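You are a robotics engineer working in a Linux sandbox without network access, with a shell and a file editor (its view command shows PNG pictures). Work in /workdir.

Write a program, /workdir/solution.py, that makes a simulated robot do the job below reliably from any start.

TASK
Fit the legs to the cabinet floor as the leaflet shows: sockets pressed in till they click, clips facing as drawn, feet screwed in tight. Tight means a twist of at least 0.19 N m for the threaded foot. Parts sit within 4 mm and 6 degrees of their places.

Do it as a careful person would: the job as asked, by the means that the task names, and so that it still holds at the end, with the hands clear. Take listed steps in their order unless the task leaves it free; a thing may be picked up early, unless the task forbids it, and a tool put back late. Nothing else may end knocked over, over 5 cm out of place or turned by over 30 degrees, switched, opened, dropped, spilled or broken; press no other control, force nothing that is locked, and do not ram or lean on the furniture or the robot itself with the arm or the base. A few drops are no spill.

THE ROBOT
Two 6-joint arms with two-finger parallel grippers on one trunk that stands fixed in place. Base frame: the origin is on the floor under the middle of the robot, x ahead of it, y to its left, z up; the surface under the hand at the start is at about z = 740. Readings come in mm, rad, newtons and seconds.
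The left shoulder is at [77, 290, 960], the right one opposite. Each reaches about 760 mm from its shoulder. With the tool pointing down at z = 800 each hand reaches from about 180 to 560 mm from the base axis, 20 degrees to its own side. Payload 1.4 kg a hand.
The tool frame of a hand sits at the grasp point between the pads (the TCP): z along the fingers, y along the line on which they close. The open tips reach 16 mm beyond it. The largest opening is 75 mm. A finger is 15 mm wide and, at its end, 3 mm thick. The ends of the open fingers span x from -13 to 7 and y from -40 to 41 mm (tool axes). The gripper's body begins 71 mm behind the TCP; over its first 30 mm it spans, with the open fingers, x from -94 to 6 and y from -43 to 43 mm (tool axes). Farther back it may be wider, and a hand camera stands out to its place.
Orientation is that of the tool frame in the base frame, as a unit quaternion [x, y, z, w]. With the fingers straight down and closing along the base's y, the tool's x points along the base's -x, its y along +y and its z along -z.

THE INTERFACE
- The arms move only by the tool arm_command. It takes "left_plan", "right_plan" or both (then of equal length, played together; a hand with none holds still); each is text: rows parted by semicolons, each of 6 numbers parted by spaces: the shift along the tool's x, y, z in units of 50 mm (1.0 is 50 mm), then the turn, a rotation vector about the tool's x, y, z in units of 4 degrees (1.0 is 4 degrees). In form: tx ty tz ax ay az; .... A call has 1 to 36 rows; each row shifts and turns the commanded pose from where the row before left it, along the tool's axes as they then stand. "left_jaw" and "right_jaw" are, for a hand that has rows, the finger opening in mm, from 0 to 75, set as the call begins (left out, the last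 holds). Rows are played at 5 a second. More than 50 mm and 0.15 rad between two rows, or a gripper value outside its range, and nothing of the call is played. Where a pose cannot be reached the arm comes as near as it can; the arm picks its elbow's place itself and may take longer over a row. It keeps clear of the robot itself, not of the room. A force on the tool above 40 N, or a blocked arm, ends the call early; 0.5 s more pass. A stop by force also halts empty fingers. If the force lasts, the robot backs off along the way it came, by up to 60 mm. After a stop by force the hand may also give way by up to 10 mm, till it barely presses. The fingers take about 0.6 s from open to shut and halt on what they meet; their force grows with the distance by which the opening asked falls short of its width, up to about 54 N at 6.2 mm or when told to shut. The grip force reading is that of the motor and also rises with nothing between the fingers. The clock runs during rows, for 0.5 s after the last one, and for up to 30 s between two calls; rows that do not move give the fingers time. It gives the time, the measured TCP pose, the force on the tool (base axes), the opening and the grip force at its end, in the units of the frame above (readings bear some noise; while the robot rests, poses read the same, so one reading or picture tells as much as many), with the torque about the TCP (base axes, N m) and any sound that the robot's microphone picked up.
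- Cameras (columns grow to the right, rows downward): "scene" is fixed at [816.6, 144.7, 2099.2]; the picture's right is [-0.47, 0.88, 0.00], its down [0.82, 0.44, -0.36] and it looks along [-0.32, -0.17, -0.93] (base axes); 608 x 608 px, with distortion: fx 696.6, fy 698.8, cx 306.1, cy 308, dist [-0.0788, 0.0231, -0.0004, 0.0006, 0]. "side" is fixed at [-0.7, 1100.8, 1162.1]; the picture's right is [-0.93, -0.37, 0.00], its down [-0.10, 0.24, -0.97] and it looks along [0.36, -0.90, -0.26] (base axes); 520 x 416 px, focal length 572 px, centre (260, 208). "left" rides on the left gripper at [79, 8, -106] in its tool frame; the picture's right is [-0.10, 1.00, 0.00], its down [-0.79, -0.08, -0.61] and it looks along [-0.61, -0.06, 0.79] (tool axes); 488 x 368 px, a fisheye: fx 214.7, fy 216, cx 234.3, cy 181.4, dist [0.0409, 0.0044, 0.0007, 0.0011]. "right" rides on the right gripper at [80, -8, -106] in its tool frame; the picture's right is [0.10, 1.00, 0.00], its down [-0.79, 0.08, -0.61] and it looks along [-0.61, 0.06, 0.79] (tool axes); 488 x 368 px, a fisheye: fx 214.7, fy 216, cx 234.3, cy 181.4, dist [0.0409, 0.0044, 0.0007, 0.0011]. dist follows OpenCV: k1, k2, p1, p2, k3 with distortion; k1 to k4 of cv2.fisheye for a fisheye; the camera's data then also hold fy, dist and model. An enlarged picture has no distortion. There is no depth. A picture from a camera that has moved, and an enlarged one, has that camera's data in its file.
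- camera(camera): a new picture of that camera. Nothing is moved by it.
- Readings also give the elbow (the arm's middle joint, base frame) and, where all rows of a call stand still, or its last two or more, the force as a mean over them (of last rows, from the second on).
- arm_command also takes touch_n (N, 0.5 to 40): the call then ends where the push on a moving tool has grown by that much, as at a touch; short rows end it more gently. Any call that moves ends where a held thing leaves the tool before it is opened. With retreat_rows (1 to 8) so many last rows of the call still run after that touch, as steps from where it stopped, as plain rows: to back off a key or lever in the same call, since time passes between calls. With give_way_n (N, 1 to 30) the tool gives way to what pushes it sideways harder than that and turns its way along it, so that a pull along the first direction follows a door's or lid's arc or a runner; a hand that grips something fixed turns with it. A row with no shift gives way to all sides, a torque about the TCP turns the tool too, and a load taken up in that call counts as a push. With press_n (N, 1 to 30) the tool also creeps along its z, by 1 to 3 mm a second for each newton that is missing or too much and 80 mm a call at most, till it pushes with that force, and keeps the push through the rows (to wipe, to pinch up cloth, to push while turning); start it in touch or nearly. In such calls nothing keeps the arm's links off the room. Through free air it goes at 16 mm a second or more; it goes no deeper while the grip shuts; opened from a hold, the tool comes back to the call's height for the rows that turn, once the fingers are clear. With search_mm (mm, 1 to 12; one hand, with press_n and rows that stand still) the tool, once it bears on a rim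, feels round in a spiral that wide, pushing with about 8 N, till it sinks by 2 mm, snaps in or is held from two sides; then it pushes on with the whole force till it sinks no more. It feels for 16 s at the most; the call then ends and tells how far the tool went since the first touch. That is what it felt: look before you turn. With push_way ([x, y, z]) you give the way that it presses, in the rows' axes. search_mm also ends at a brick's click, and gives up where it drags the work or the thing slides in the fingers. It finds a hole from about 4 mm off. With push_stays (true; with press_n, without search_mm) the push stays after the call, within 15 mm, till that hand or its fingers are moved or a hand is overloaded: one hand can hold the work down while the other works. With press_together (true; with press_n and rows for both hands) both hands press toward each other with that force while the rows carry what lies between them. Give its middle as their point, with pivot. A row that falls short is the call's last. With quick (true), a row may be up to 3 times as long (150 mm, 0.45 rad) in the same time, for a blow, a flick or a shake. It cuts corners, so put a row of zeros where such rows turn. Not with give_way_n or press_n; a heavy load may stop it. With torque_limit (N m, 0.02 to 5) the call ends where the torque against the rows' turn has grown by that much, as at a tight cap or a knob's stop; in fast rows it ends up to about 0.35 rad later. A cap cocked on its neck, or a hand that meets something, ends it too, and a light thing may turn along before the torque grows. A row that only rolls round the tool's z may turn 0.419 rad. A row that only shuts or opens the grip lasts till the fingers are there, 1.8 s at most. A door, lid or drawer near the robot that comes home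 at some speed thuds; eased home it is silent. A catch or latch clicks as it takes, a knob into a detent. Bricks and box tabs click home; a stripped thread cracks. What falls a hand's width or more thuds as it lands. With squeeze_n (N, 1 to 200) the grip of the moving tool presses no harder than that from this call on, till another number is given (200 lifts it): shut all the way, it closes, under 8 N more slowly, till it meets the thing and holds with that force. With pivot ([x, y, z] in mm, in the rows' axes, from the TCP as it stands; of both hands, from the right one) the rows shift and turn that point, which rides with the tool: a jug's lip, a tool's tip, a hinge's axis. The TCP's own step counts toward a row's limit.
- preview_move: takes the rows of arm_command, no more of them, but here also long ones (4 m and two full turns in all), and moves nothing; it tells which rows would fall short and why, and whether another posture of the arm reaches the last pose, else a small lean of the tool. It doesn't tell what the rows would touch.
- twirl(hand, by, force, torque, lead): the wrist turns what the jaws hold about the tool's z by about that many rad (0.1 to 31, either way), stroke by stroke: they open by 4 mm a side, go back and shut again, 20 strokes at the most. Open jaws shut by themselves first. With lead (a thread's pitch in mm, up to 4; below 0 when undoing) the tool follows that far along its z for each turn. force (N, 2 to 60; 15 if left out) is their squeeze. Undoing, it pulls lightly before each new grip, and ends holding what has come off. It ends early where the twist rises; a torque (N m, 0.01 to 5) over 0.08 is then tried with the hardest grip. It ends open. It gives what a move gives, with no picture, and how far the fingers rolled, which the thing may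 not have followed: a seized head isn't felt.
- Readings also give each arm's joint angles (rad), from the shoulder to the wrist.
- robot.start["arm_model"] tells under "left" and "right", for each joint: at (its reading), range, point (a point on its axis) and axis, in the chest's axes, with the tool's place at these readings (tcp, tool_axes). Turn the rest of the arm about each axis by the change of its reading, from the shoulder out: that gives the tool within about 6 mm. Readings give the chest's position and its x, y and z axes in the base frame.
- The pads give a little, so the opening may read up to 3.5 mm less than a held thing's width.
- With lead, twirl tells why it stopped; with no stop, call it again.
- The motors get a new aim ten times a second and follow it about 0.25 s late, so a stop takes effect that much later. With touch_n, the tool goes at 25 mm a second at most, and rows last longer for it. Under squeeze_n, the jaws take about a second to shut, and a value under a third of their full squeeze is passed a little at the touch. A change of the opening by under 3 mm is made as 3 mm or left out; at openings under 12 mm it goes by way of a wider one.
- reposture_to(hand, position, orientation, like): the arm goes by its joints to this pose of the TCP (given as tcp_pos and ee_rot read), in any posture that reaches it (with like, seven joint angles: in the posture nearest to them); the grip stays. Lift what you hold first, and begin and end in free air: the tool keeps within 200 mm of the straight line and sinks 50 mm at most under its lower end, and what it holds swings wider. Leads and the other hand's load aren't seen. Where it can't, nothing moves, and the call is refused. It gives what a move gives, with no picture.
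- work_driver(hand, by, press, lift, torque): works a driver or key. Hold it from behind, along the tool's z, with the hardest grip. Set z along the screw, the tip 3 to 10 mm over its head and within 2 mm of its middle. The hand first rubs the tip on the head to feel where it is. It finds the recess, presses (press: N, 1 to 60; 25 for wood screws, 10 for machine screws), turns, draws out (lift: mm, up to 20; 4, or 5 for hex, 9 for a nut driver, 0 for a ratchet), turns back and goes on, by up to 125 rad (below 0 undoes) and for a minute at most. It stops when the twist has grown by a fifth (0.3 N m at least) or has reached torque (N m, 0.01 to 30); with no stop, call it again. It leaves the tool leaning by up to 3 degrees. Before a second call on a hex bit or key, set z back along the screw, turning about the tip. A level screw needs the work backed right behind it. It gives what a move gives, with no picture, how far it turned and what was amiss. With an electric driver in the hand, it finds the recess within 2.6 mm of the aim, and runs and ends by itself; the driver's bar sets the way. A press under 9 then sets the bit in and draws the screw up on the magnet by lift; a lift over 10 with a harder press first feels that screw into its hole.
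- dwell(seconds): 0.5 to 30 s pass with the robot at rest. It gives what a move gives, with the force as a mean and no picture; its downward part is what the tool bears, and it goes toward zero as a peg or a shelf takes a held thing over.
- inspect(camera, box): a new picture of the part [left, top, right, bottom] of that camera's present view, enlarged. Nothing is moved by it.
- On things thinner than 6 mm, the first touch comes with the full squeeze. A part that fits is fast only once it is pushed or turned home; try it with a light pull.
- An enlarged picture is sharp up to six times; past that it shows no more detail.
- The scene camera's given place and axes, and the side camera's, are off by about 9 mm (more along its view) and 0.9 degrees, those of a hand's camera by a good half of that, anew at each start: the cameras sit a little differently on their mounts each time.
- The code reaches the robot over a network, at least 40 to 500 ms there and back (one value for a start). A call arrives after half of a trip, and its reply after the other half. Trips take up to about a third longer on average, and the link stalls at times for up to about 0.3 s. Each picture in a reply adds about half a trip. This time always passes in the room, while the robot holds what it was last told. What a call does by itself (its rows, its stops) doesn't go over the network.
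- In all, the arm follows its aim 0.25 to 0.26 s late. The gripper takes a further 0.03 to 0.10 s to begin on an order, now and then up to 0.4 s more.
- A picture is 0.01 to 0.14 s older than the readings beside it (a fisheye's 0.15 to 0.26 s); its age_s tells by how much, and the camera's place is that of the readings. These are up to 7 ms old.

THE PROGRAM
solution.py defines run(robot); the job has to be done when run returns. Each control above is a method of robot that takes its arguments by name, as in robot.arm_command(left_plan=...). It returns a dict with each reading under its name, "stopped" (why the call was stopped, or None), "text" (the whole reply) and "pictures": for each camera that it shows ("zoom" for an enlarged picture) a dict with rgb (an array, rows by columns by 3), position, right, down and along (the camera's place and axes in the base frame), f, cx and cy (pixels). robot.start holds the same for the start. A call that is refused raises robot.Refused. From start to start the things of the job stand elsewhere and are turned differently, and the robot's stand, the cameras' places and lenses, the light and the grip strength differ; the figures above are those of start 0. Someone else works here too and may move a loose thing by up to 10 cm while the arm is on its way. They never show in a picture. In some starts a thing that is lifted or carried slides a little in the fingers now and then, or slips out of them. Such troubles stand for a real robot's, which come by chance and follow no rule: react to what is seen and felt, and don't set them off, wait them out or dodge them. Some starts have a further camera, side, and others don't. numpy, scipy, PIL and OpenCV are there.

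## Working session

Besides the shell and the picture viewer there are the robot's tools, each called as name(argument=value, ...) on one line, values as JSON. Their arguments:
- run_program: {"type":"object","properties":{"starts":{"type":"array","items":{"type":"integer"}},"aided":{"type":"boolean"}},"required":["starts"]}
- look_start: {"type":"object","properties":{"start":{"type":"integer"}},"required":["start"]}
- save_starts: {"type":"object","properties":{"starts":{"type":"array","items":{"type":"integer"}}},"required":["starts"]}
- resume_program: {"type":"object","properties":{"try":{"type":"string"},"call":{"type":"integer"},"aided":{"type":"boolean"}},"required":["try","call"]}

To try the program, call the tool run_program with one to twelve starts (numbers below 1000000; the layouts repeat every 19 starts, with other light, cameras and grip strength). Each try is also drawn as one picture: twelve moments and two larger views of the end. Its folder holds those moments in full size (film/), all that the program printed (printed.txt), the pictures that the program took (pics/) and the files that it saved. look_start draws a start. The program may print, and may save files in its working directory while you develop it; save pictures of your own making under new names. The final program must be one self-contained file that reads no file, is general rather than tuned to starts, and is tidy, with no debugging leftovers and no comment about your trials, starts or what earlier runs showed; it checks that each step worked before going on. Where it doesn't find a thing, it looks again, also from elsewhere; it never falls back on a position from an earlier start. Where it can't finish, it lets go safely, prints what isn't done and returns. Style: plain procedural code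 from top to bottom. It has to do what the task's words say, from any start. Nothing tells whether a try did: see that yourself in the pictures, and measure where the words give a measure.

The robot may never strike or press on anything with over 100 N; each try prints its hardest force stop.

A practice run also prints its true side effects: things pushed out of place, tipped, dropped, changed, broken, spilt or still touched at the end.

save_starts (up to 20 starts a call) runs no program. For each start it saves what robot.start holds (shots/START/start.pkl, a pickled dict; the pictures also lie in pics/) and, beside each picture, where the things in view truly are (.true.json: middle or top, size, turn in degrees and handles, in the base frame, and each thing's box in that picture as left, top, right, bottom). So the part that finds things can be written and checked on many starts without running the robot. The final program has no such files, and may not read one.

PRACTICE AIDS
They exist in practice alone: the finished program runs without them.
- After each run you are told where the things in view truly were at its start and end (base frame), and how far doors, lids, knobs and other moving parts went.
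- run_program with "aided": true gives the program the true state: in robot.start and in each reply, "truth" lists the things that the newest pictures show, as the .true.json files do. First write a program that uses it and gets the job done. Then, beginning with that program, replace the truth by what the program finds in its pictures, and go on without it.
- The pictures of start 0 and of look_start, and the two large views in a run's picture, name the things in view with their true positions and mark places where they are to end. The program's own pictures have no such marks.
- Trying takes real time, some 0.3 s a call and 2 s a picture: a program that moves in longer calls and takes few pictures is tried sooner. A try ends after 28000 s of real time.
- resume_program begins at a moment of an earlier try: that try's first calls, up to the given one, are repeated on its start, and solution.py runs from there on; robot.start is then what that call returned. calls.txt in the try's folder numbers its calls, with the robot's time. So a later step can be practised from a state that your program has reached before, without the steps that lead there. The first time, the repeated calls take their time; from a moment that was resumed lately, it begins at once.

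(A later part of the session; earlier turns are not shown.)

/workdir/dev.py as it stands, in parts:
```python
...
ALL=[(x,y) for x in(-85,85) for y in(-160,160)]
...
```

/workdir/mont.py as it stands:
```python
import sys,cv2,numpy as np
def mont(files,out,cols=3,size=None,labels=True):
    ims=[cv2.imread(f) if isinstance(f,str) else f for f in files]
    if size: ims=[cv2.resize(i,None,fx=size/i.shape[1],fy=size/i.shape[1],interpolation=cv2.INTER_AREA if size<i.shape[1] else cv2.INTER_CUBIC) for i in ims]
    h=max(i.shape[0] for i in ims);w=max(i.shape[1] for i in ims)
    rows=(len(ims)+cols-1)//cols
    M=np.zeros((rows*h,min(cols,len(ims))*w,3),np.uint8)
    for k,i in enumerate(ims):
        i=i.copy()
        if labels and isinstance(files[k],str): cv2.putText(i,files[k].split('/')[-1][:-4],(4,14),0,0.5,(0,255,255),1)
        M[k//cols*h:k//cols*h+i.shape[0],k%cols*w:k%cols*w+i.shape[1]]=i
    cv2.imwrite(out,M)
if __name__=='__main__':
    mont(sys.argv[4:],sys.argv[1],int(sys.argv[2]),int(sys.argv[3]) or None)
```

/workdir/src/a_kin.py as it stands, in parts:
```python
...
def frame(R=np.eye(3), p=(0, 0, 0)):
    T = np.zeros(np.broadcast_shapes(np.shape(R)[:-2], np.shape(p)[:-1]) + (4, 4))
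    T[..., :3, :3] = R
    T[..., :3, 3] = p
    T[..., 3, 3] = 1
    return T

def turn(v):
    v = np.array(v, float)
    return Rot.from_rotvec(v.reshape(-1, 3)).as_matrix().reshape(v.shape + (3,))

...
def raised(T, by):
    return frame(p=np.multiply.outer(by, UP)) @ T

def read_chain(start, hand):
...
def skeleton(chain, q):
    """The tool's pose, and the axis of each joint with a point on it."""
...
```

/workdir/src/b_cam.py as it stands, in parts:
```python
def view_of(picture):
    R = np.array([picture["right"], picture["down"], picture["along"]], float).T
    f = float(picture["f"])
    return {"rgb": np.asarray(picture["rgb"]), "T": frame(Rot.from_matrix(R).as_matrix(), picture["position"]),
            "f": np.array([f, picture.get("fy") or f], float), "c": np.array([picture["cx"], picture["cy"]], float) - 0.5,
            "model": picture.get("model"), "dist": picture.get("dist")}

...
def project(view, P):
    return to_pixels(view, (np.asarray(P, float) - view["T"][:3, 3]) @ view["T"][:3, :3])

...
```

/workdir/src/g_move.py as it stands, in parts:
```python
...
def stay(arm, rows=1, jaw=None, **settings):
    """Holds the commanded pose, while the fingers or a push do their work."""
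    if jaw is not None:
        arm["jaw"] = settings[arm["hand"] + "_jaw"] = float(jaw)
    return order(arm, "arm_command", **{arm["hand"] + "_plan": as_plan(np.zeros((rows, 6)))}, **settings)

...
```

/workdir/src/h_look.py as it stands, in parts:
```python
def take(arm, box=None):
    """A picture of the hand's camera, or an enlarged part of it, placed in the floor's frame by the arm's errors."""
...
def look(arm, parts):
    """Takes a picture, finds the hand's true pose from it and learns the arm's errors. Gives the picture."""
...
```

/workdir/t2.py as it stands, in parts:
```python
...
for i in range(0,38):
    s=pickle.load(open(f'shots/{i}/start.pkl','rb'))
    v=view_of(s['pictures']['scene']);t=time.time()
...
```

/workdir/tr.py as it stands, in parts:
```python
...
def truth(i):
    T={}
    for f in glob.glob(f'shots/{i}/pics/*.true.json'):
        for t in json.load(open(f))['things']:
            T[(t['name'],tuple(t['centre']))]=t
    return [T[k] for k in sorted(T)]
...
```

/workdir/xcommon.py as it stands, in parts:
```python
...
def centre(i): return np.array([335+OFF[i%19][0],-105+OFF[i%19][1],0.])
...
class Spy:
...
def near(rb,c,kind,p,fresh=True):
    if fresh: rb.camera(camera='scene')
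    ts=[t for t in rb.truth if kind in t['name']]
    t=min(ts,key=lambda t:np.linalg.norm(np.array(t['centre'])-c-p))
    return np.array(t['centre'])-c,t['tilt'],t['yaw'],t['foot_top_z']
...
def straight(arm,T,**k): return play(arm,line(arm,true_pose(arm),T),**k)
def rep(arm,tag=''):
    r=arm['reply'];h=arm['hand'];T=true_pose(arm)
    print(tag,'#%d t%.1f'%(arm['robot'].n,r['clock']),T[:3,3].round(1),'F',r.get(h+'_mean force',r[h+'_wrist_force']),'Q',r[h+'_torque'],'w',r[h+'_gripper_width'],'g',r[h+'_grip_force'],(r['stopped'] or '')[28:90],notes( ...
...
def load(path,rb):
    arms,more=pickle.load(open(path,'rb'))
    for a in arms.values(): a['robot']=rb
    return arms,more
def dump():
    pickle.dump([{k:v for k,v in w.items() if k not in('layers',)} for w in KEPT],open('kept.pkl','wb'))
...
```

```bash
cd /workdir && cat src/e_locate.py src/f_arm.py src/g_move.py src/h_look.py xcommon.py build.py dev.py kv.py tr.py x7.py
```

```text
def find_floor(view):
    """The frame that takes the base's coordinates to the floor's, roughly, from the white panel and its green edge."""
    step = 4.0
    x, y = np.meshgrid(np.arange(0, 900, step), np.arange(-650, 650, step), indexing="ij")
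    rgb = np.log(sample(view["rgb"], project(view, np.dstack([x, y, np.full(x.shape, FLOOR_Z)]))).astype(np.float32) + 40)
    white, green = rgb[..., 2], np.clip(rgb[..., 1] - rgb[..., 0], -0.1, 0.3)
    u, v = np.meshgrid(*[step * np.arange(-70, 71)] * 2, indexing="ij")
    best = (-np.inf,)
    for yaw in np.radians(np.arange(-30, 31, 1.5)):
        a, b = np.abs(u * np.cos(yaw) + v * np.sin(yaw)), v * np.cos(yaw) - u * np.sin(yaw)
        out = np.maximum(a - FLOOR_X, np.maximum(b - FLOOR_Y + GREEN, -b - FLOOR_Y))
        inside, outside = (out < 0) & (out > -16), (out > 0) & (out < 16)
        stripe = (a < FLOOR_X) & (b > FLOOR_Y - GREEN) & (b < FLOOR_Y)
        merit = (cv2.filter2D(white, -1, inside / inside.sum() - outside / outside.sum())
                 + cv2.filter2D(green, -1, stripe / stripe.sum() - inside / inside.sum()))
        i = merit.argmax()
        best = max(best, (merit.flat[i], yaw, x.flat[i], y.flat[i]))
    return np.linalg.inv(frame(turn(best[1] * UP), [best[2], best[3], 0]))

def locate(view, open_holes, doubt, sweep=0.0, about=np.eye(4)):
    """Corrects a camera's pose by the floor's and the board's edges in its picture.

    The doubt is that of a nudge of the frame `about` that rides with the camera; sweep is a turn to search over.
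    Gives the edge points matched, those in sight and the nudge's information matrix.
    """
    pivot = view["T"] @ about
    edges = bench_edges(view["T"][:3, 3], open_holes)
    place = lambda x: pivot @ np.linalg.inv(pivot @ nudge(x))
    starts = [np.zeros(6)]
    if sweep:
        P, way, layer = (e[::2] for e in edges)
        uv, n, _ = edge_pixels(view, P, way)
        step = 4 / view["f"][0]
        across = np.arange(-sweep, sweep + 1e-6, step)
        turns = np.array([(a, b, c) for a in across for b in across for c in np.linspace(-0.6, 0.6, 5) * sweep])
        uv = to_pixels(view, moved(np.linalg.inv(view["T"]), P) @ turn(turns))
        drop = (sample(layers(view), uv - 4 * n) - sample(layers(view), uv + 4 * n))[:, np.arange(len(P)), layer]
        merit = np.sum(np.clip(drop, -0.3, 0.3) * in_sight(view, uv), 1)
        for _ in range(5):
            best = turns[merit.argmax()]
            starts.append(gap(pivot, view["T"] @ frame(turn(best)) @ about))
            merit[np.linalg.norm(turns - best, axis=1) < 2.5 * step] = -1e9
    ways = [(14, 10, 8, 6, 4, 3, 2, 2)] if sweep else [(9, 6, 4, 3, 2, 2), (4, 3, 2, 2)]
    x, matched, seen, H = max((fit_edges([view], lambda eye: edges, place, doubt, reaches, x) for x in starts for reaches in ways),
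                              key=lambda fit: fit[1])
    fit_edges([view], lambda eye: edges, place, doubt, (2,), x)  #DEV
    view["T"] = pivot @ nudge(x) @ np.linalg.inv(about)
    return matched, seen, H - np.diag(1 / np.asarray(doubt) ** 2)

ROW = np.r_[[50.0] * 3, [np.radians(4)] * 3]
STIFFNESS = np.array([80.0, 80.0, 80.0, 10.0, 10.0, 10.0])
# What may part the true hand from its readings: the stand's place, each joint's zero, sag and play, the camera's seat.
DOUBTS = np.r_[25, 25, 4, 0.002, 0.002, 0.015, [0.04] * 6, 0, 0.002, 0.002, 0.006, 0.006, 0, [0.003] * 6, 1, 1, 1.5, [0.007] * 3]

def make_arm(robot, hand, stand):
    chain = read_chain(robot.start, hand)
    mount = np.linalg.inv(chain["tool"]) @ view_of(robot.start["pictures"][hand])["T"]
    lag = np.array([0.005, 0.023, 0.017, 0.013, 0.010, 0.011])
    return {"robot": robot, "hand": hand, "side": 1 if hand == "left" else -1, "chain": chain, "stand": stand,
            "given mount": mount, "mount": mount, "errors": np.zeros(len(DOUBTS)), "sights": [], "rest": np.eye(4),
            "q": chain["at"].copy(), "aim": None, "way": np.zeros(6), "lag": np.array([lag, lag]),
            "jaw": 75.0, "width": 75.0, "held": None, "grip": np.eye(4)}

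def order(arm, control, **settings):
    """Calls one of the robot's controls and keeps this arm's readings."""
    reply = getattr(arm["robot"], control)(**settings)
    hand, chain = arm["hand"], arm["chain"]
    q = np.array(reply[hand + "_joint angles"])[chain["used"]]
    T, J = forward(chain, q)
    miss = np.r_[reply[hand + "_tcp_pos"] - T[:3, 3], turn_of(Rot.from_quat(reply[hand + "_ee_rot"]).as_matrix() @ T[:3, :3].T)]
    weight = np.r_[[20.0] * 3, [1500.0] * 3]
    arm["q"] = q + np.linalg.lstsq(np.vstack([J * weight[:, None], 2000 * np.eye(6)]), np.r_[miss * weight, np.zeros(6)], rcond=None)[0]
    arm["width"] = reply[hand + "_gripper_width"]
    arm["reply"] = reply  #DEV
    return reply

def weight_torques(chain, q):
    """About each joint, the torque of the arm's own weight, roughly, in N m."""
    T, axes, points = skeleton(chain, q)
    lumps = np.concatenate([points[..., 2:, :], moved(T, [[-35, 0, -90]])], -2)
    borne = np.array([1.2, 0.7, 0.3, 0.3, 0.7]) * (np.arange(2, 7) > np.arange(6)[:, None])
    lever = borne @ lumps - borne.sum(1)[:, None] * points
    return 9.8e-3 * np.sum(np.cross(UP, lever) * axes, -1)

def bend(arm, q, way):
    e = arm["errors"]
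    return e[6:12] + e[12:18] * weight_torques(arm["chain"], q) + e[18:24] * way

def true_pose(arm, q=None, way=None):
    """Where the tool truly is in the floor's frame, by default at the last readings."""
    q, way = (arm["q"], arm["way"]) if q is None else (q, 0 if way is None else way)
    e = arm["errors"]
    T = skeleton(arm["chain"], q + bend(arm, q, way))[0]
    return arm["stand"] @ nudge(e[:6]) @ T @ nudge(e[24:]) @ arm["rest"]

def joints_for(arm, T, seed=None, way=0, margin=0.03):
    """The joint readings at which the tool truly has the pose T, and by how many mm they miss it."""
    e, chain = arm["errors"], arm["chain"]
    goal = np.linalg.inv(arm["stand"] @ nudge(e[:6])) @ T @ np.linalg.inv(nudge(e[24:]) @ arm["rest"])
    q = arm["q"] if seed is None else seed
    free = dict(chain, range=chain["range"] + e[6:12, None])
    bent, miss = inverse(free, goal, q + e[6:12], margin)
    return bent - bend(arm, bent - e[6:12], way), miss

def learn_errors(arm):
    """Fits the arm's errors to all the poses that its camera has given."""
    q, way, seen, weight = (np.array(v) for v in zip(*arm["sights"]))
    torques = weight_torques(arm["chain"], q)
    arm["rest"] = np.eye(4)
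    for _ in range(3):
        e = arm["errors"]
        T, J = forward(arm["chain"], q + bend(arm, q, way))
        shifts = np.broadcast_to(np.eye(3), (len(q), 3, 3))
        stand = np.block([[shifts, np.cross(T[:, None, :3, 3], shifts)], [0 * shifts, shifts]])
        stand[:, :3, 3:] = np.swapaxes(np.cross(shifts, T[:, None, :3, 3]), 1, 2)
        A = np.concatenate([stand, J, J * torques[:, None], J * way[:, None]], 2)
        back = np.swapaxes(T[:, :3, :3], 1, 2)
        A = np.concatenate([np.concatenate([back @ A[:, :3], back @ A[:, 3:]], 1), np.broadcast_to(np.eye(6), J.shape)], 2)
        A = weight @ A * DOUBTS
        miss = (weight @ gap(true_pose(arm, q, way), seen)[..., None])[..., 0]
        z = e / np.maximum(DOUBTS, 1e-9)
        d = np.zeros(len(z))
        trust = np.ones(len(q))
        for _ in range(3):
            W = A * trust[:, None, None]
            d = np.linalg.solve(np.einsum("nij,nik->jk", W, A) + np.eye(len(z)), np.einsum("nij,ni->j", W, miss) - z)
            trust = 1 / (1 + np.sum((miss - A @ d) ** 2, 1) / 12)
        arm["errors"] = e + d * DOUBTS
    miss = gap(true_pose(arm, q[-1], way[-1]), seen[-1])
    W = weight[-1].T @ weight[-1] * trust[-1] ** 0.5
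    arm["rest"] = nudge(np.linalg.solve(W + np.diag(1 / np.r_[[0.9] * 3, [0.003] * 3] ** 2), W @ miss))

def as_plan(rows):
    return "; ".join(" ".join("%.6f" % v for v in row / ROW) for row in rows)

def anchor(arm):
    """Makes the commanded pose known again after a call that has left it somewhere else."""
    if arm["aim"] is None:
        chain = arm["chain"]
        q = np.clip(arm["q"], chain["range"][:, 0] + 0.01, chain["range"][:, 1] - 0.01)
        T = skeleton(chain, q)[0]
        like = np.zeros(7)
        like[chain["used"]] = q
        order(arm, "reposture_to", hand=arm["hand"], position=T[:3, 3].tolist(),
              orientation=Rot.from_matrix(T[:3, :3]).as_quat().tolist(), like=like.tolist())
        arm["aim"] = q

def spaced(arm, Q, step):
    """Joint angles on straight ways through Q, with the tool going about `step` mm at most between two."""
    out = []
    for a, b in zip(Q, Q[1:]):
        T = skeleton(arm["chain"], np.linspace(a, b, 9))[0]
        d = gap(T[:-1], T[1:])
        length = 8 * max(np.linalg.norm(d[:, :3], axis=1).max(), 310 * np.linalg.norm(d[:, 3:], axis=1).max())
        out.extend(np.linspace(a, b, int(length / step) + 2)[1:])
    return np.array(out)

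def play(arm, Q, step=36, wait=0, jaw=None, push=(0, 0, 0), twist=(0, 0, 0), **settings):
    """Moves through the joint angles Q, leading each joint by its friction and by its share of a push and a twist."""
    anchor(arm)
    chain, hand = arm["chain"], arm["hand"]
    path = spaced(arm, [arm["q"], *Q], step)
    aims, way = [], arm["way"]
    for a, b in zip([arm["q"], *path], path):
        way = np.where(np.abs(b - a) > 0.0008, np.sign(b - a), way)
        aims.append(b + way * np.where(way > 0, *arm["lag"]))
    load = np.r_[np.asarray(push) @ arm["stand"][:3, :3] / 1000, np.asarray(twist) @ arm["stand"][:3, :3]]
    aims = np.array(aims) + load @ forward(chain, path)[1] / STIFFNESS
    aims = np.clip(aims, chain["range"][:, 0] + 0.004, chain["range"][:, 1] - 0.004)
    aims = np.vstack([arm["aim"], spaced(arm, [arm["aim"], *aims], 44), np.repeat(aims[-1:], wait, 0)])
    poses = skeleton(chain, aims)[0]
    rows = gap(poses[:-1], poses[1:])
    if jaw is not None:
        arm["jaw"] = settings[hand + "_jaw"] = float(jaw)
    for first in range(0, len(rows), 36):
        reply = order(arm, "arm_command", **{hand + "_plan": as_plan(rows[first:first + 36])}, **settings)
        if reply["stopped"] or "out of reach" in reply["text"]:
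            arm["aim"] = None
            print("STOP", reply["stopped"], notes(reply))  #DEV
            return reply
    arm["aim"], arm["way"] = aims[-1], way
    return reply

def stay(arm, rows=1, jaw=None, **settings):
    """Holds the commanded pose, while the fingers or a push do their work."""
    if jaw is not None:
        arm["jaw"] = settings[arm["hand"] + "_jaw"] = float(jaw)
    return order(arm, "arm_command", **{arm["hand"] + "_plan": as_plan(np.zeros((rows, 6)))}, **settings)

def line(arm, A, B, seed=None, way=0):
    """Joint angles that take the tool straight from pose A to pose B."""
    d = gap(A, B)
    t = np.linspace(0, 1, int(max(np.linalg.norm(d[:3]) / 15, np.linalg.norm(d[3:]) / 0.08)) + 2)[1:, None]
    return joints_for(arm, A @ nudge(t * d), seed, way)[0]

def settle(arm, T, then=-UP, point=(0, 0, 0), within=1.0, tries=4):
    """Brings the tool to T with every joint coming the way that it goes on in; gives how far `point` is off sideways."""
    q = joints_for(arm, T)[0]
    onward = joints_for(arm, frame(p=10 * then) @ T, q)[0] - q
    way = np.where(np.abs(onward) > 0.001, np.sign(onward), np.where(q < arm["q"], -1, 1))
    q = joints_for(arm, T, q, way)[0]
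    back = q - way * np.maximum(np.abs(onward), 0.012)
    for _ in range(tries):
        play(arm, [back, back, *np.linspace(back, q, 4)[1:]], wait=4)
        side = (way < 0).astype(int)
        lag = arm["lag"][side, np.arange(6)] + 0.6 * np.clip((q - arm["q"]) * way, -0.008, 0.008)
        arm["lag"][side, np.arange(6)] = np.clip(lag, 0, 0.045)
        off = moved(true_pose(arm), point) - moved(T, point)
        off = np.linalg.norm(off - then * (off @ then))
        print("  settle %.1f" % off, ((q - arm["q"]) * way * 1e3).round())  #DEV
        if off < within:
            break
    return off

def take(arm, box=None):
    """A picture of the hand's camera, or an enlarged part of it, placed in the floor's frame by the arm's errors."""
    robot, hand = arm["robot"], arm["hand"]
    if box is None:
        view = view_of(robot.camera(camera=hand)["pictures"][hand])
    else:
        view = view_of(robot.inspect(camera=hand, box=[int(v) for v in box])["pictures"]["zoom"])
    arm["q"] = inverse(arm["chain"], view["T"] @ np.linalg.inv(arm["given mount"]), arm["q"])[0]
    view["T"] = true_pose(arm) @ arm["mount"]
    keep(view)  #DEV
    return view

def hand_mask(arm, view, grow):
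    tool = view["T"] @ np.linalg.inv(arm["mount"])
    mask = paint(view, hand_pieces(arm["width"]), tool, grow)
    return mask | paint(view, SHAPES[arm["held"]["kind"]], tool @ arm["grip"], 2 * grow) if arm["held"] else mask

def look(arm, parts):
    """Takes a picture, finds the hand's true pose from it and learns the arm's errors. Gives the picture."""
    view = take(arm)
    hand = hand_mask(arm, view, 4)
    first = len(arm["sights"]) < 1
    things = [moved(p["T"], np.vstack(SHAPES[p["kind"]])) for p in parts if not p.get("held")]
    view["hidden"] = hand | paint(view, things, grow=3) | paint(view, [block(*SHELF)], arm["stand"] @ nudge(arm["errors"][:6]), 8)
    holes = [h for h in HOLES if not any(p.get("hole") == h for p in parts)]
    about = np.linalg.inv(arm["mount"])
    if len(arm["sights"]) < 3:
        matched, seen, H = locate(view, holes, np.r_[[25 if first else 10] * 3, [0.07] * 3], 0.2 if first else 0.08, about)
    else:
        matched, seen, H = locate(view, holes, np.r_[[4] * 3, [0.015] * 3], 0, about)
    before = true_pose(arm)  #DEV
    if matched > max(40, 0.45 * seen):
        spread = np.linalg.inv(H + np.diag(np.r_[[1e-4] * 3, [10] * 3])) + np.diag(np.r_[[0.6] * 3, [0.002] * 3] ** 2)
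        arm["sights"].append((arm["q"], arm["way"], view["T"] @ about, np.linalg.cholesky(np.linalg.inv(spread)).T))
        learn_errors(arm)
    print("  look %d/%d" % (matched, seen), show(gap(before, view["T"] @ about)), show(gap(before, true_pose(arm))))  #DEV
    view["T"], view["hidden"] = true_pose(arm) @ arm["mount"], hand
    return view

def seat_camera(arm):
    """Finds where the camera truly sits on the hand, from the fingertips against the white floor."""
    view = take(arm, (154, 101, 314, 261))
    view["T"] = arm["given mount"]
    def tips(eye):
        P, way, layer = outline(finger_pieces(arm["width"]), eye, DARK, 0.4)
        return P[P[:, 2] > -8], way[P[:, 2] > -8], layer[P[:, 2] > -8]
    fits = [fit_edges([view], tips, nudge, np.r_[5, 5, 5, [0.002] * 3], (25, 16, 10, 6, 3, 2), [x, y, 0, 0, 0, 0])
            for x in (-5, 0, 5) for y in (-5, 0, 5)]
    x, matched, seen, _ = max(fits, key=lambda fit: fit[1])
    print("  seat", show(x), matched, seen)  #DEV
    if matched < 0.6 * seen or not seen:
        return False
    mount = np.linalg.inv(nudge(x)) @ arm["given mount"]
    arm["sights"] = [(q, way, T @ arm["mount"] @ np.linalg.inv(mount), weight) for q, way, T, weight in arm["sights"]]
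    arm["mount"] = mount
    if arm["sights"]:
        learn_errors(arm)
    return True

import os
OFF={0:(100,0),1:(0,0),2:(50,-50),3:(0,0),4:(50,150),5:(50,-50),6:(100,0),7:(150,50),8:(0,0),9:(100,50),10:(50,0),11:(100,150),12:(150,50),13:(150,0),14:(0,0),15:(0,50),16:(150,150),17:(50,50),18:(0,100)}
def centre(i): return np.array([335+OFF[i%19][0],-105+OFF[i%19][1],0.])
def dn(p,yaw=0,pitch=0): return frame(turn([0,0,np.radians(yaw)])@np.diag([-1.,1,-1])@turn([0,-np.radians(pitch),0]),p)
class Spy:
    def __init__(s,r): s.r=r;s.start=r.start;s.n=0;s.truth=r.start.get('truth');s.Refused=r.Refused
    def __getattr__(s,k):
        def f(**a):
            s.n+=1;o=getattr(s.r,k)(**a)
            if o.get('truth'): s.truth=o['truth']
            return o
        return f
def near(rb,c,kind,p,fresh=True):
    if fresh: rb.camera(camera='scene')
    ts=[t for t in rb.truth if kind in t['name']]
    t=min(ts,key=lambda t:np.linalg.norm(np.array(t['centre'])-c-p))
    return np.array(t['centre'])-c,t['tilt'],t['yaw'],t['foot_top_z']
def go(arm,T,**k):
    q,e=joints_for(arm,T)
    assert e<1,('reach',e,T[:3,3])
    return play(arm,[q],**k)
def straight(arm,T,**k): return play(arm,line(arm,true_pose(arm),T),**k)
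def rep(arm,tag=''):
    r=arm['reply'];h=arm['hand'];T=true_pose(arm)
    print(tag,'#%d t%.1f'%(arm['robot'].n,r['clock']),T[:3,3].round(1),'F',r.get(h+'_mean force',r[h+'_wrist_force']),'Q',r[h+'_torque'],'w',r[h+'_gripper_width'],'g',r[h+'_grip_force'],(r['stopped'] or '')[28:90],notes(r))
def save(name,arms,**more):
    pickle.dump(({h:{k:v for k,v in a.items() if k not in('robot','reply')} for h,a in arms.items()},more),open(name+'.pkl','wb'))
def load(path,rb):
    arms,more=pickle.load(open(path,'rb'))
    for a in arms.values(): a['robot']=rb
    return arms,more
def dump():
    pickle.dump([{k:v for k,v in w.items() if k not in('layers',)} for w in KEPT],open('kept.pkl','wb'))
def begin(rb,hands=('left','right')):
    arms={h:make_arm(rb,h,np.eye(4)) for h in('left','right')}
    for a in arms.values(): go(a,dn([170,a['side']*520,980],50*a['side']),jaw=75)
    S=find_floor(view_of(rb.camera(camera='scene')['pictures']['scene']))
    for h,a in arms.items():
        a['stand']=S
        if h not in hands: continue
        s=a['side']
        go(a,dn([-90,s*130,930],-s*20,20),wait=2);look(a,[])
        go(a,dn([-90,s*100,850],-s*20,5),wait=3);look(a,[]);seat_camera(a)
        go(a,dn([-40,s*160,930],s*30,15),wait=2);look(a,[])
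        go(a,dn([-40,s*220,930],-s*50,15),wait=2);look(a,[])
        if h=='left' and len(hands)>1: go(a,S@dn([170,520,980],50))
    return arms
def way_for(arm,d):
    T=true_pose(arm);q=joints_for(arm,T)[0];q2=joints_for(arm,frame(p=5*np.array(d,float))@T,q)[0]
    return unit(gap(skeleton(arm['chain'],q)[0],skeleton(arm['chain'],q2)[0])[:3]).tolist()
import sys,glob
# build.py exp.py  -> dev solution with experiment ; build.py -> dev solution ; build.py final -> stripped
arg=sys.argv[1] if len(sys.argv)>1 else ''
fs=sorted(glob.glob('/workdir/src/[a-w]_*.py'))+([arg] if arg.endswith('.py') else sorted(glob.glob('/workdir/src/[x-z]_*.py')))
if arg.endswith('.py'): fs.insert(-1,'/workdir/xcommon.py')
s=''.join(open(f).read() for f in fs if not(arg=='final' and '_dev' in f))
if arg=='final': s=''.join(l for l in s.splitlines(True) if '#DEV' not in l)
compile(s,'solution.py','exec')
open('/workdir/solution.py','w').write(s);print(len(s.splitlines()),'lines')
import glob,pickle,json,time
for f in sorted(glob.glob('/workdir/src/[a-w]_*.py')): exec(compile(open(f).read(),f,'exec'))
from tr import truth
from mont import mont
from scipy.optimize import least_squares
np.set_printoptions(suppress=True,precision=2,linewidth=200)
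OFF={0:(100,0),1:(0,0),2:(50,-50),3:(0,0),4:(50,150),5:(50,-50),6:(100,0),7:(150,50),8:(0,0),9:(100,50),10:(50,0),11:(100,150),12:(150,50),13:(150,0),14:(0,0),15:(0,50),16:(150,150),17:(50,50),18:(0,100)}
def centre(i): return np.array([335+OFF[i%19][0],-105+OFF[i%19][1],0.])
ALL=[(x,y) for x in(-85,85) for y in(-160,160)]
def draw_fit(v,k=1):
    im=cv2.resize(v['rgb'][...,::-1],None,fx=k,fy=k,interpolation=cv2.INTER_CUBIC).copy()
    ok,uv,n,off,hgt,good=v['fit']
    for p,g in zip(uv,good): cv2.circle(im,tuple(np.round((p+0.5)*k-0.5).astype(int)),1,(0,255,0) if g else (0,0,255),-1)
    return im
def draw_fit(v,k=1,gamma=1):
    im=cv2.resize((255*(v['rgb'][...,::-1]/255.)**gamma).astype(np.uint8),None,fx=k,fy=k,interpolation=cv2.INTER_CUBIC).copy()
    if 'hidden' in v:
        im[cv2.resize(v['hidden'],im.shape[1::-1],interpolation=0)>0,0]=110
    if 'fit' in v:
        uv,n,off,hgt=v['fit']
        for p,g in zip(uv,(hgt>0)&(abs(off)<1.2)):
            x,y=np.round((p+0.5)*k-0.5).astype(int);im[y:y+2,x:x+2]=(0,255,0) if g else (0,0,255)
    return im
def tool_of(r,h): return frame(Rot.from_quat(r[h+'_ee_rot']).as_matrix(),r[h+'_tcp_pos'])
from dev import *
import sys
K=pickle.load(open(sys.argv[1]+'/kept.pkl','rb'))
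print([(i,v['rgb'].shape[0]) for i,v in enumerate(K)] if len(sys.argv)<4 else '')
if len(sys.argv)>3:
    ims=[]
    for i in sys.argv[3:]:
        im=draw_fit(K[int(i)],1,0.6);cv2.putText(im,i,(4,16),0,.6,(0,255,255),2);ims.append(im)
    mont(ims,'v/'+sys.argv[2]+'.png',3,400)
import json,glob
def truth(i):
    T={}
    for f in glob.glob(f'shots/{i}/pics/*.true.json'):
        for t in json.load(open(f))['things']:
            T[(t['name'],tuple(t['centre']))]=t
    return [T[k] for k in sorted(T)]
if __name__=='__main__':
  for i in range(19):
    print(i,' | '.join(f"{t['name'].split()[1][0]} {t['centre'][0]:.0f},{t['centre'][1]:.0f}"+(f" y{t['yaw']:.0f}" if 'clip' in t['name'] else '')+(f" TILT{t['tilt']} z{t['foot_top_z']}" if t['tilt'] or t['foot_top_z'][0]!=752 else '') for t in truth(i)))
def run(robot):
    rb=Spy(robot);c=centre(6)
    arms,m=load('/workdir/runs/012_start6/done-85.pkl',rb);a=arms['right'];parts=m['parts']
    try:
      for src,hole,off,pitch in(((-50,-361),(85,-160),25,25),((-133,-360),(-85,-160),0,0)):
        p,_,yaw,_=near(rb,c,'clip',[*src,759]);print('clip',p,yaw)
        face=np.radians(yaw-90);C=frame(turn([0,0,face]),[*(p[:2]-11*np.array([np.cos(face),np.sin(face)])),752])
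        G=C@dn([0,0,18],180+off,pitch)
        straight(a,raised(true_pose(a),925-true_pose(a)[2,3]))
        go(a,raised(G,140));go(a,raised(G,45),wait=3,jaw=56);look(a,parts);take(a,(134,61,334,261))
        settle(a,raised(G,22),within=1.5)
        straight(a,G,step=8,wait=3);rep(a,'down')
        stay(a,1,jaw=0,squeeze_n=25);stay(a,2);rep(a,'shut');T0=true_pose(a)
        a['held']={'kind':'clip'};a['grip']=np.linalg.inv(T0)@C
        straight(a,raised(G,30),step=10);straight(a,raised(G,150),step=30);rep(a,'up')
        H=frame(turn([0,0,np.pi]),[*hole,879])@np.linalg.inv(a['grip'])
        go(a,raised(H,22),wait=3);look(a,parts);take(a,(124,81,344,301))
        est=lambda:moved(true_pose(a)@a['grip'],[11*0.8,0,7])
        def both():print('   est',est(),'clip',near(rb,c,'clip',est()),'tube',near(rb,c,'tube',[*hole,830],False)[:3])
        settle(a,raised(H,6),point=a['grip'][:3,3]);look(a,parts);take(a,(124,81,344,301));both();rep(a,'hover');save('hover%d'%hole[0],arms,parts=parts)
        for d in(5,12,30,52):
            straight(a,raised(H,-d),step=6,wait=2);rep(a,'down %d'%d);both()
        take(a,(124,81,344,301))
        stay(a,3,jaw=52);rep(a,'open');both();a['held']=None
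        straight(a,raised(H,25),step=20,wait=2);both();look(a,parts);take(a,(124,41,344,261));save('done%d'%hole[0],arms,parts=parts)
    finally: dump()
```

View /workdir/start0/pics/000_scene.png

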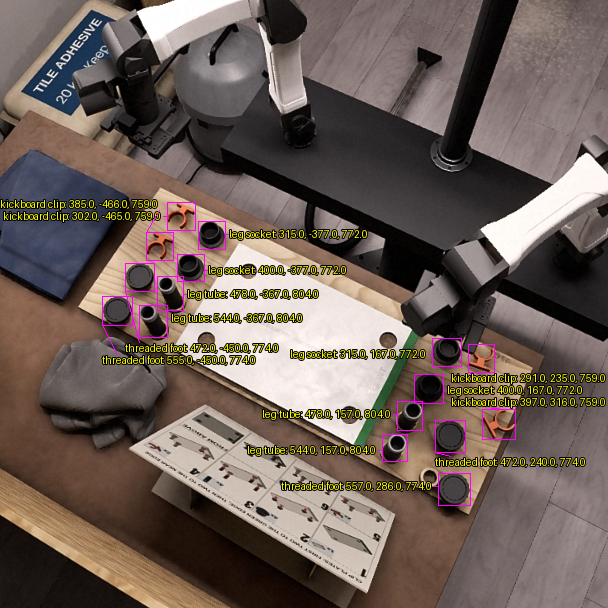

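```bash
cd /workdir && cat > x8.py <<'EOF'
def run(robot):
    rb=Spy(robot);c=centre(6)
    arms,m=load('/workdir/runs/021_start6/hover-85.pkl',rb);a=arms['right'];parts=m['parts']
    try:
        hole=(-85,-160)
        H=frame(turn([0,0,np.pi]),[*hole,879])@np.linalg.inv(a['grip'])
        def both():print('   clip',near(rb,c,'clip',[-95,-160,810]),'tube',near(rb,c,'tube',[*hole,830],False)[:3])
        for d in(12,52,66,71,75,79,82):
            straight(a,raised(H,-d),step=6,wait=2);rep(a,'down %d'%d)
            if d>60: both()
        stay(a,3,jaw=50);rep(a,'open');both();a['held']=None
        straight(a,raised(H,-55),step=10,wait=2);both();take(a,(124,81,344,301))
        stay(a,3,jaw=35);rep(a,'35')
        for d in(62,66,69,72,75):
            straight(a,raised(H,-d),step=4,wait=2);rep(a,'press %d'%d);both()
        straight(a,raised(H,-55),step=10,wait=2);both();stay(a,3,jaw=50)
        straight(a,raised(H,25),step=20,wait=2);both();look(a,parts);take(a,(124,41,344,261))
    finally: dump()
EOF
python3 build.py x8.py; sed -n '50,58p' runs/021_start6/calls.txt | cut -c1-150; grep -n "hover" runs/021_start6/printed.txt | cut -c1-120
```

```text
671 lines
50 72.6 s inspect
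51 73.8 s arm_command
52 75.4 s arm_command
53 75.7 s camera
54 76.9 s reposture_to
55 78.5 s arm_command
56 78.8 s camera
57 79.3 s inspect
58 79.8 s camera
13:hover #21 t268.7 [  86.  -160.7  902.9] F [-0.68, 0.39, 2.16] Q [0.03, 0.02, 0.07] w 40.6 g 20.9  []
36:hover #55 t312.3 [ -85.  -158.9  899.9] F [0.11, 0.53, 1.84] Q [0.06, 0.05, 0.06] w 40.9 g 20.8  []
```

```bash
cd /workdir && sed -n '219,224p' runs/021_start6/calls.txt | cut -c1-150; wc -l runs/021_start6/calls.txt
```

```text
219 312.3 s arm_command
220 312.5 s camera
221 313.0 s inspect
222 313.5 s camera
223 315.3 s arm_command
224 315.6 s camera
237 runs/021_start6/calls.txt
```

resume_program(try="021_start6", call=222, aided=true)

```text
start 6: the program ran to its end; ended at 354 s after 35 calls; force stops 0; side effects: none; picture: runs/022_start6/film.png
truly, at the start (base frame, mm): leg tube middle [517.0, 329.0, 804.0], turned -80.0 degrees; leg tube middle [478.0, -367.0, 804.0], turned -90.0 degrees; leg tube middle [463.0, 300.0, 804.0], turned -9.0 degrees; leg tube middle [544.0, -367.0, 804.0], turned -90.0 degrees; kickboard clip middle [302.0, 256.0, 759.0], turned -96.0 degrees; kickboard clip middle [302.0, -465.0, 759.0], turned -92.0 degrees; kickboard clip middle [399.0, 262.0, 759.0], turned -13.0 degrees; kickboard clip middle [385.0, -466.0, 759.0], turned -84.0 degrees; leg socket middle [315.0, 167.0, 772.0], turned -90.0 degrees; threaded foot middle [472.0, 240.0, 774.0], turned -90.0 degrees; leg socket middle [315.0, -377.0, 772.0], turned -90.0 degrees; threaded foot middle [472.0, -450.0, 774.0], turned -90.0 degrees; leg socket middle [400.0, 167.0, 772.0], turned -90.0 degrees; threaded foot middle [555.0, 240.0, 774.0], turned -90.0 degrees; leg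 socket middle [400.0, -377.0, 772.0], turned -90.0 degrees; threaded foot middle [555.0, -450.0, 774.0], turned -90.0 degrees
truly, at the end (base frame, mm): leg tube middle [517.0, 329.0, 804.0], turned -80.0 degrees; leg tube middle [351.0, -264.0, 826.0], turned -88.0 degrees; leg tube middle [463.0, 300.0, 804.0], turned -9.0 degrees; leg tube middle [520.0, -264.0, 826.0], turned -86.0 degrees; kickboard clip middle [302.0, 256.0, 759.0], turned -96.0 degrees; kickboard clip middle [338.0, -265.0, 807.0], turned -90.0 degrees; kickboard clip middle [399.0, 263.0, 759.0], turned -13.0 degrees; kickboard clip middle [505.0, -265.0, 808.0], turned -88.0 degrees; leg socket middle [315.0, 167.0, 772.0], turned -90.0 degrees; threaded foot middle [472.0, 240.0, 774.0], turned -90.0 degrees; leg socket middle [350.0, -265.0, 779.0], turned -89.0 degrees; threaded foot middle [472.0, -450.0, 774.0], turned -90.0 degrees; leg socket middle [400.0, 167.0, 772.0], turned -90.0 degrees; threaded foot middle [555.0, 240.0, 774.0], turned -90.0 degrees; leg socket middle [520.0, -265.0, 779.0], turned -89.0 degrees; threaded foot middle [555.0, -450.0, 774.0], turned -90.0 degrees
89.0, [810.0, 824.0]) tube (array([ -84., -159.,  826.]), 0, -88.0)
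down 75 #7 t324.3 [ -85.4 -158.8  821. ] F [0.36, -0.74, 2.46] Q [0.05, 0.08, 0.04] w 40.9 g 20.9  []
   clip (array([ -96., -159.,  813.]), 0, -89.0, [806.0, 820.0]) tube (array([ -84., -159.,  826.]), 0, -88.0)
down 79 #9 t326.1 [ -85.8 -159.2  817.3] F [-0.31, 0.13, 2.29] Q [0.03, 0.08, 0.03] w 40.9 g 21.1  []
   clip (array([ -96., -160.,  809.]), 0, -90.0, [802.0, 816.0]) tube (array([ -84., -159.,  826.]), 0, -88.0)
down 82 #11 t328.1 [ -85.7 -159.4  815.1] F [0.23, -0.75, 3.59] Q [0.05, 0.06, 0.04] w 40.9 g 21.3  []
   clip (array([ -97., -160.,  807.]), 0, -90.0, [800.0, 814.0]) tube (array([ -84., -159.,  826.]), 0, -88.0)
open #13 t330.2 [ -85.9 -159.   814.6] F [-0.18, -1.15, 2.59] Q [-0.02, 0.06, -0.01] w 49.8 g 0.0  []
   clip (array([ -97., -160.,  807.]), 0, -90.0, [800.0, 814.0]) tube (array([ -84., -159.,  826.]), 0, -88.0)
   clip (array([ -97., -160.,  807.]), 0, -90.0, [800.0, 814.0]) tube (array([ -84., -159.,  826.]), 0, -88.0)
35 #18 t335.5 [ -84.2 -158.8  842.5] F [0.0, 0.07, -2.66] Q [0.03, -0.01, 0.05] w 34.6 g 0.1  []
press 62 #19 t337.3 [ -85.  -159.   834.1] F [0.16, -0.57, 2.23] Q [0.04, 0.05, 0.02] w 34.6 g 0.0  []
   clip (array([ -97., -160.,  807.]), 0, -90.0, [800.0, 814.0]) tube (array([ -84., -159.,  826.]), 0, -88.0)
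press 66 #21 t339.4 [ -84.8 -159.   831.1] F [-0.03, -0.49, 2.27] Q [0.02, 0.1, 0.03] w 34.6 g 0.1  []
   clip (array([ -97., -160.,  807.]), 0, -90.0, [800.0, 814.0]) tube (array([ -84., -159.,  826.]), 0, -88.0)
press 69 #23 t341.4 [ -84.8 -158.9  828.7] F [0.61, 0.51, 4.04] Q [-0.03, 0.07, 0.06] w 34.6 g 0.0  []
   clip (array([ -97., -160.,  807.]), 0, -90.0, [800.0, 814.0]) tube (array([ -84., -159.,  826.]), 0, -88.0)
press 72 #25 t343.5 [ -84.8 -159.   828.6] F [0.01, -0.62, 6.01] Q [-0.07, 0.05, 0.06] w 34.6 g 0.1  []
   clip (array([ -97., -160.,  807.]), 0, -90.0, [800.0, 814.0]) tube (array([ -84., -159.,  826.]), 0, -88.0)
press 75 #27 t345.6 [ -84.9 -158.8  828.4] F [0.82, 0.06, 8.67] Q [-0.19, 0.09, 0.04] w 34.6 g 0.1  []
   clip (array([ -97., -160.,  807.]), 0, -90.0, [800.0, 814.0]) tube (array([ -84., -159.,  826.]), 0, -88.0)
   clip (array([ -97., -160.,  807.]), 0, -90.0, [800.0, 814.0]) tube (array([ -84., -159.,  826.]), 0, -88.0)
   clip (array([ -97., -160.,  807.]), 0, -90.0, [800.0, 814.0]) tube (array([ -84., -159.,  826.]), 0, -88.0)
  look 472/518 (-0.5 -0.1 0.1 | 0.0 -0.2 0.0) (-0.5 -0.0 -0.0 | 0.0 -0.1 0.0)
```

```bash
cd /workdir
cat > an17.py <<'EOF'
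from dev import *
for i in range(19):
    c=centre(i);o=[]
    for t in truth(i):
        p=np.array(t['centre'])-c;k=t['name'].split()[1][0]
        nominal={'s':[(-120,272),(-35,272)],'t':[(43,262),(109,262)],'f':[(37,345),(120,345)],'c':[]}[k]
        if any(abs(p[0]-x)<3 and abs(abs(p[1])-y)<3 for x,y in nominal) and not t['tilt']: continue
        o.append(f"{k}{p[0]:.0f},{p[1]:.0f}"+(f"y{t['yaw']:.0f}" if k=='c' else '')+(f"T{t['tilt']}z{t['foot_top_z'][0]:.0f}" if t['tilt'] or t['foot_top_z'][0]!=752 else ''))
    print(i,len(truth(i)),' '.join(o))
s=pickle.load(open('shots/0/start.pkl','rb'))
for h in('left','right'):
    ch=read_chain(s,h)
    Z=skeleton(ch,np.zeros(6))
    print(h,'range',ch['range'].round(2).tolist());print('T0',Z[0].round(3).tolist());print('axes',Z[1].round(3).tolist());print('pts',Z[2].round(1).tolist())
EOF
python3 an17.py
```

```text
0 16 c-144,340y98 c-133,-360y-92 c-50,-361y-84 c-38,421y53 f122,391
1 16 c-133,-360y-92 c-60,342y97 c-50,-361y-84 c150,429y93T28z740 t61,414 t126,305 f-46,427
2 16 c-133,-360y-92 c-133,361y-96 c-50,-361y-84 c-50,359y-88 s-142,288 t-96,434 f28,425 f67,333
3 16 c-133,-360y-92 c-133,361y-96 c-50,-361y-84 c-20,420y96 s-130,-280 t39,424 f231,397T180z740
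4 16 c-133,-360y-92 c-50,-361y-84 c-46,383y160 c44,424y176 t-123,335 t106,308 f168,399T60z715
5 16 c-133,-360y-92 c-126,269y-47 c-114,355y-172 c-50,-361y-84 s24,427 s119,420 t-111,428
6 16 c-133,-360y-92 c-133,361y-96 c-50,-361y-84 c-36,367y-13 t28,405 t82,434
7 16 c-141,-349y143 c-109,338y-76 c-50,-361y-84 c65,428y78 s-108,262 s-35,-260 t-8,426 f-81,424 f243,425T180z740
8 16 c-133,-360y-92 c-50,-361y-84 c-49,409y106 c74,413y76 s-17,269 t110,300 f116,-374 f168,374T59z724
9 16 c-141,-339y103 c-110,432y83 c-50,-361y-84 c-32,406y119 s-141,-261 s-129,265 t-108,342 f47,380 f107,-373 f128,423
10 16 c-133,-360y-92 c-50,-361y-84 c-50,359y-88 c41,414y73 t-22,427 f237,390T180z740
11 16 c-133,-360y-92 c-104,421y173 c-68,-356y-7 c50,425y70 t-45,374 f125,427
12 16 c-133,-360y-92 c-50,-361y-84 c-50,359y-88 c19,418y-93 s-134,266 t-121,408 f166,358T60z715
13 16 c-133,-360y-92 c-130,377y99 c-59,415y-141 c-50,-361y-84 s-131,285 s-31,290 t52,-311 f39,-378 f105,417
14 16 c-133,361y-96 c-128,-358y-30 c-85,425y175 c-50,-361y-84 s-57,349 t57,417 f39,311
15 16 c-139,415y71 c-133,-360y-92 c-50,-361y-84 c-50,359y-88 s-123,307 t-3,418 f135,382
16 16 c-133,-360y-92 c-126,411y-173 c-50,-361y-84 c112,423y-116 s-115,286 f-10,372
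17 16 c-134,378y147 c-133,-360y-92 c-50,-361y-84 c-50,376y143 s-142,-264 t139,-284 t217,411T90z733 f37,-377 f81,421
18 16 c-133,-360y-92 c-133,361y-96 c-60,-356y118 c-35,421y11 s-127,-279 s-5,257T1z752 t42,407 f-55,354 f40,-377 f112,397
left range [[-2.58, 3.02], [-1.54, 2.06], [0.03, 3.05], [-1.54, 1.54], [0.03, 3.11], [-2.06, 2.06]]
T0 [[1.0, -0.0, 0.0, 64.004], [0.0, 0.0, -1.0, 133.789], [0.0, 1.0, 0.0, 1542.923], [0.0, 0.0, 0.0, 1.0]]
axes [[0.0, 0.0, -1.0], [-0.0, 1.0, -0.0], [-0.0, 1.0, -0.0], [-0.0, 1.0, -0.0], [-1.0, -0.0, -0.0], [-0.0, 1.0, 0.0]]
pts [[60.0, 300.0, 919.1], [80.0, 300.0, 960.0], [80.0, 300.0, 1224.0], [20.0, 299.9, 1469.0], [-19.5, 300.0, 1543.0], [20.0, 264.7, 1543.0]]
right range [[-2.58, 3.02], [-1.54, 2.06], [0.03, 3.05], [-1.54, 1.54], [0.03, 3.11], [-2.06, 2.06]]
T0 [[1.0, 0.0, 0.0, 63.959], [-0.0, -0.0, 1.0, -133.583], [0.0, -1.0, -0.0, 1543.104], [0.0, 0.0, 0.0, 1.0]]
axes [[0.0, 0.0, 1.0], [0.0, 1.0, 0.0], [0.0, 1.0, -0.0], [0.0, 1.0, -0.0], [1.0, -0.0, -0.0], [0.0, 1.0, -0.0]]
pts [[60.0, -300.0, 919.1], [80.1, -300.0, 960.0], [79.9, -300.0, 1224.0], [19.9, -300.0, 1469.1], [-19.5, -299.9, 1543.1], [19.9, -264.6, 1543.2]]
```

```bash
cd /workdir && cat > an18.py <<'EOF'
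from dev import *
ims=[]
for i in (1,3,7,11,13,17):
    s=pickle.load(open(f'shots/{i}/start.pkl','rb'));v=view_of(s['pictures']['scene'])
    im=np.ascontiguousarray(v['rgb'][...,::-1])
    for sd in(1,-1):
        for p,col in(((170,520,980),(0,255,255)),((80,600,1000),(0,255,0))):
            u=project(v,np.array([p[0],sd*p[1],p[2]],float));cv2.circle(im,tuple(int(x) for x in u),6,col,2)
    cv2.putText(im,str(i),(4,20),0,.8,(0,255,255),2);ims.append(im)
mont(ims,'v/m.png',3,450)
P=np.array([[pickle.load(open(f'shots/{i}/start.pkl','rb'))[h+'_tcp_pos'] for h in('left','right')] for i in range(38)])
print(P.min(0),P.max(0))
EOF
python3 an18.py
```

```text
[[ 192.4   69.9  967.1]
 [ 245.  -482.4  965. ]] [[ 341.6  526.  1027.2]
 [ 314.4 -110.  1025.2]]
```

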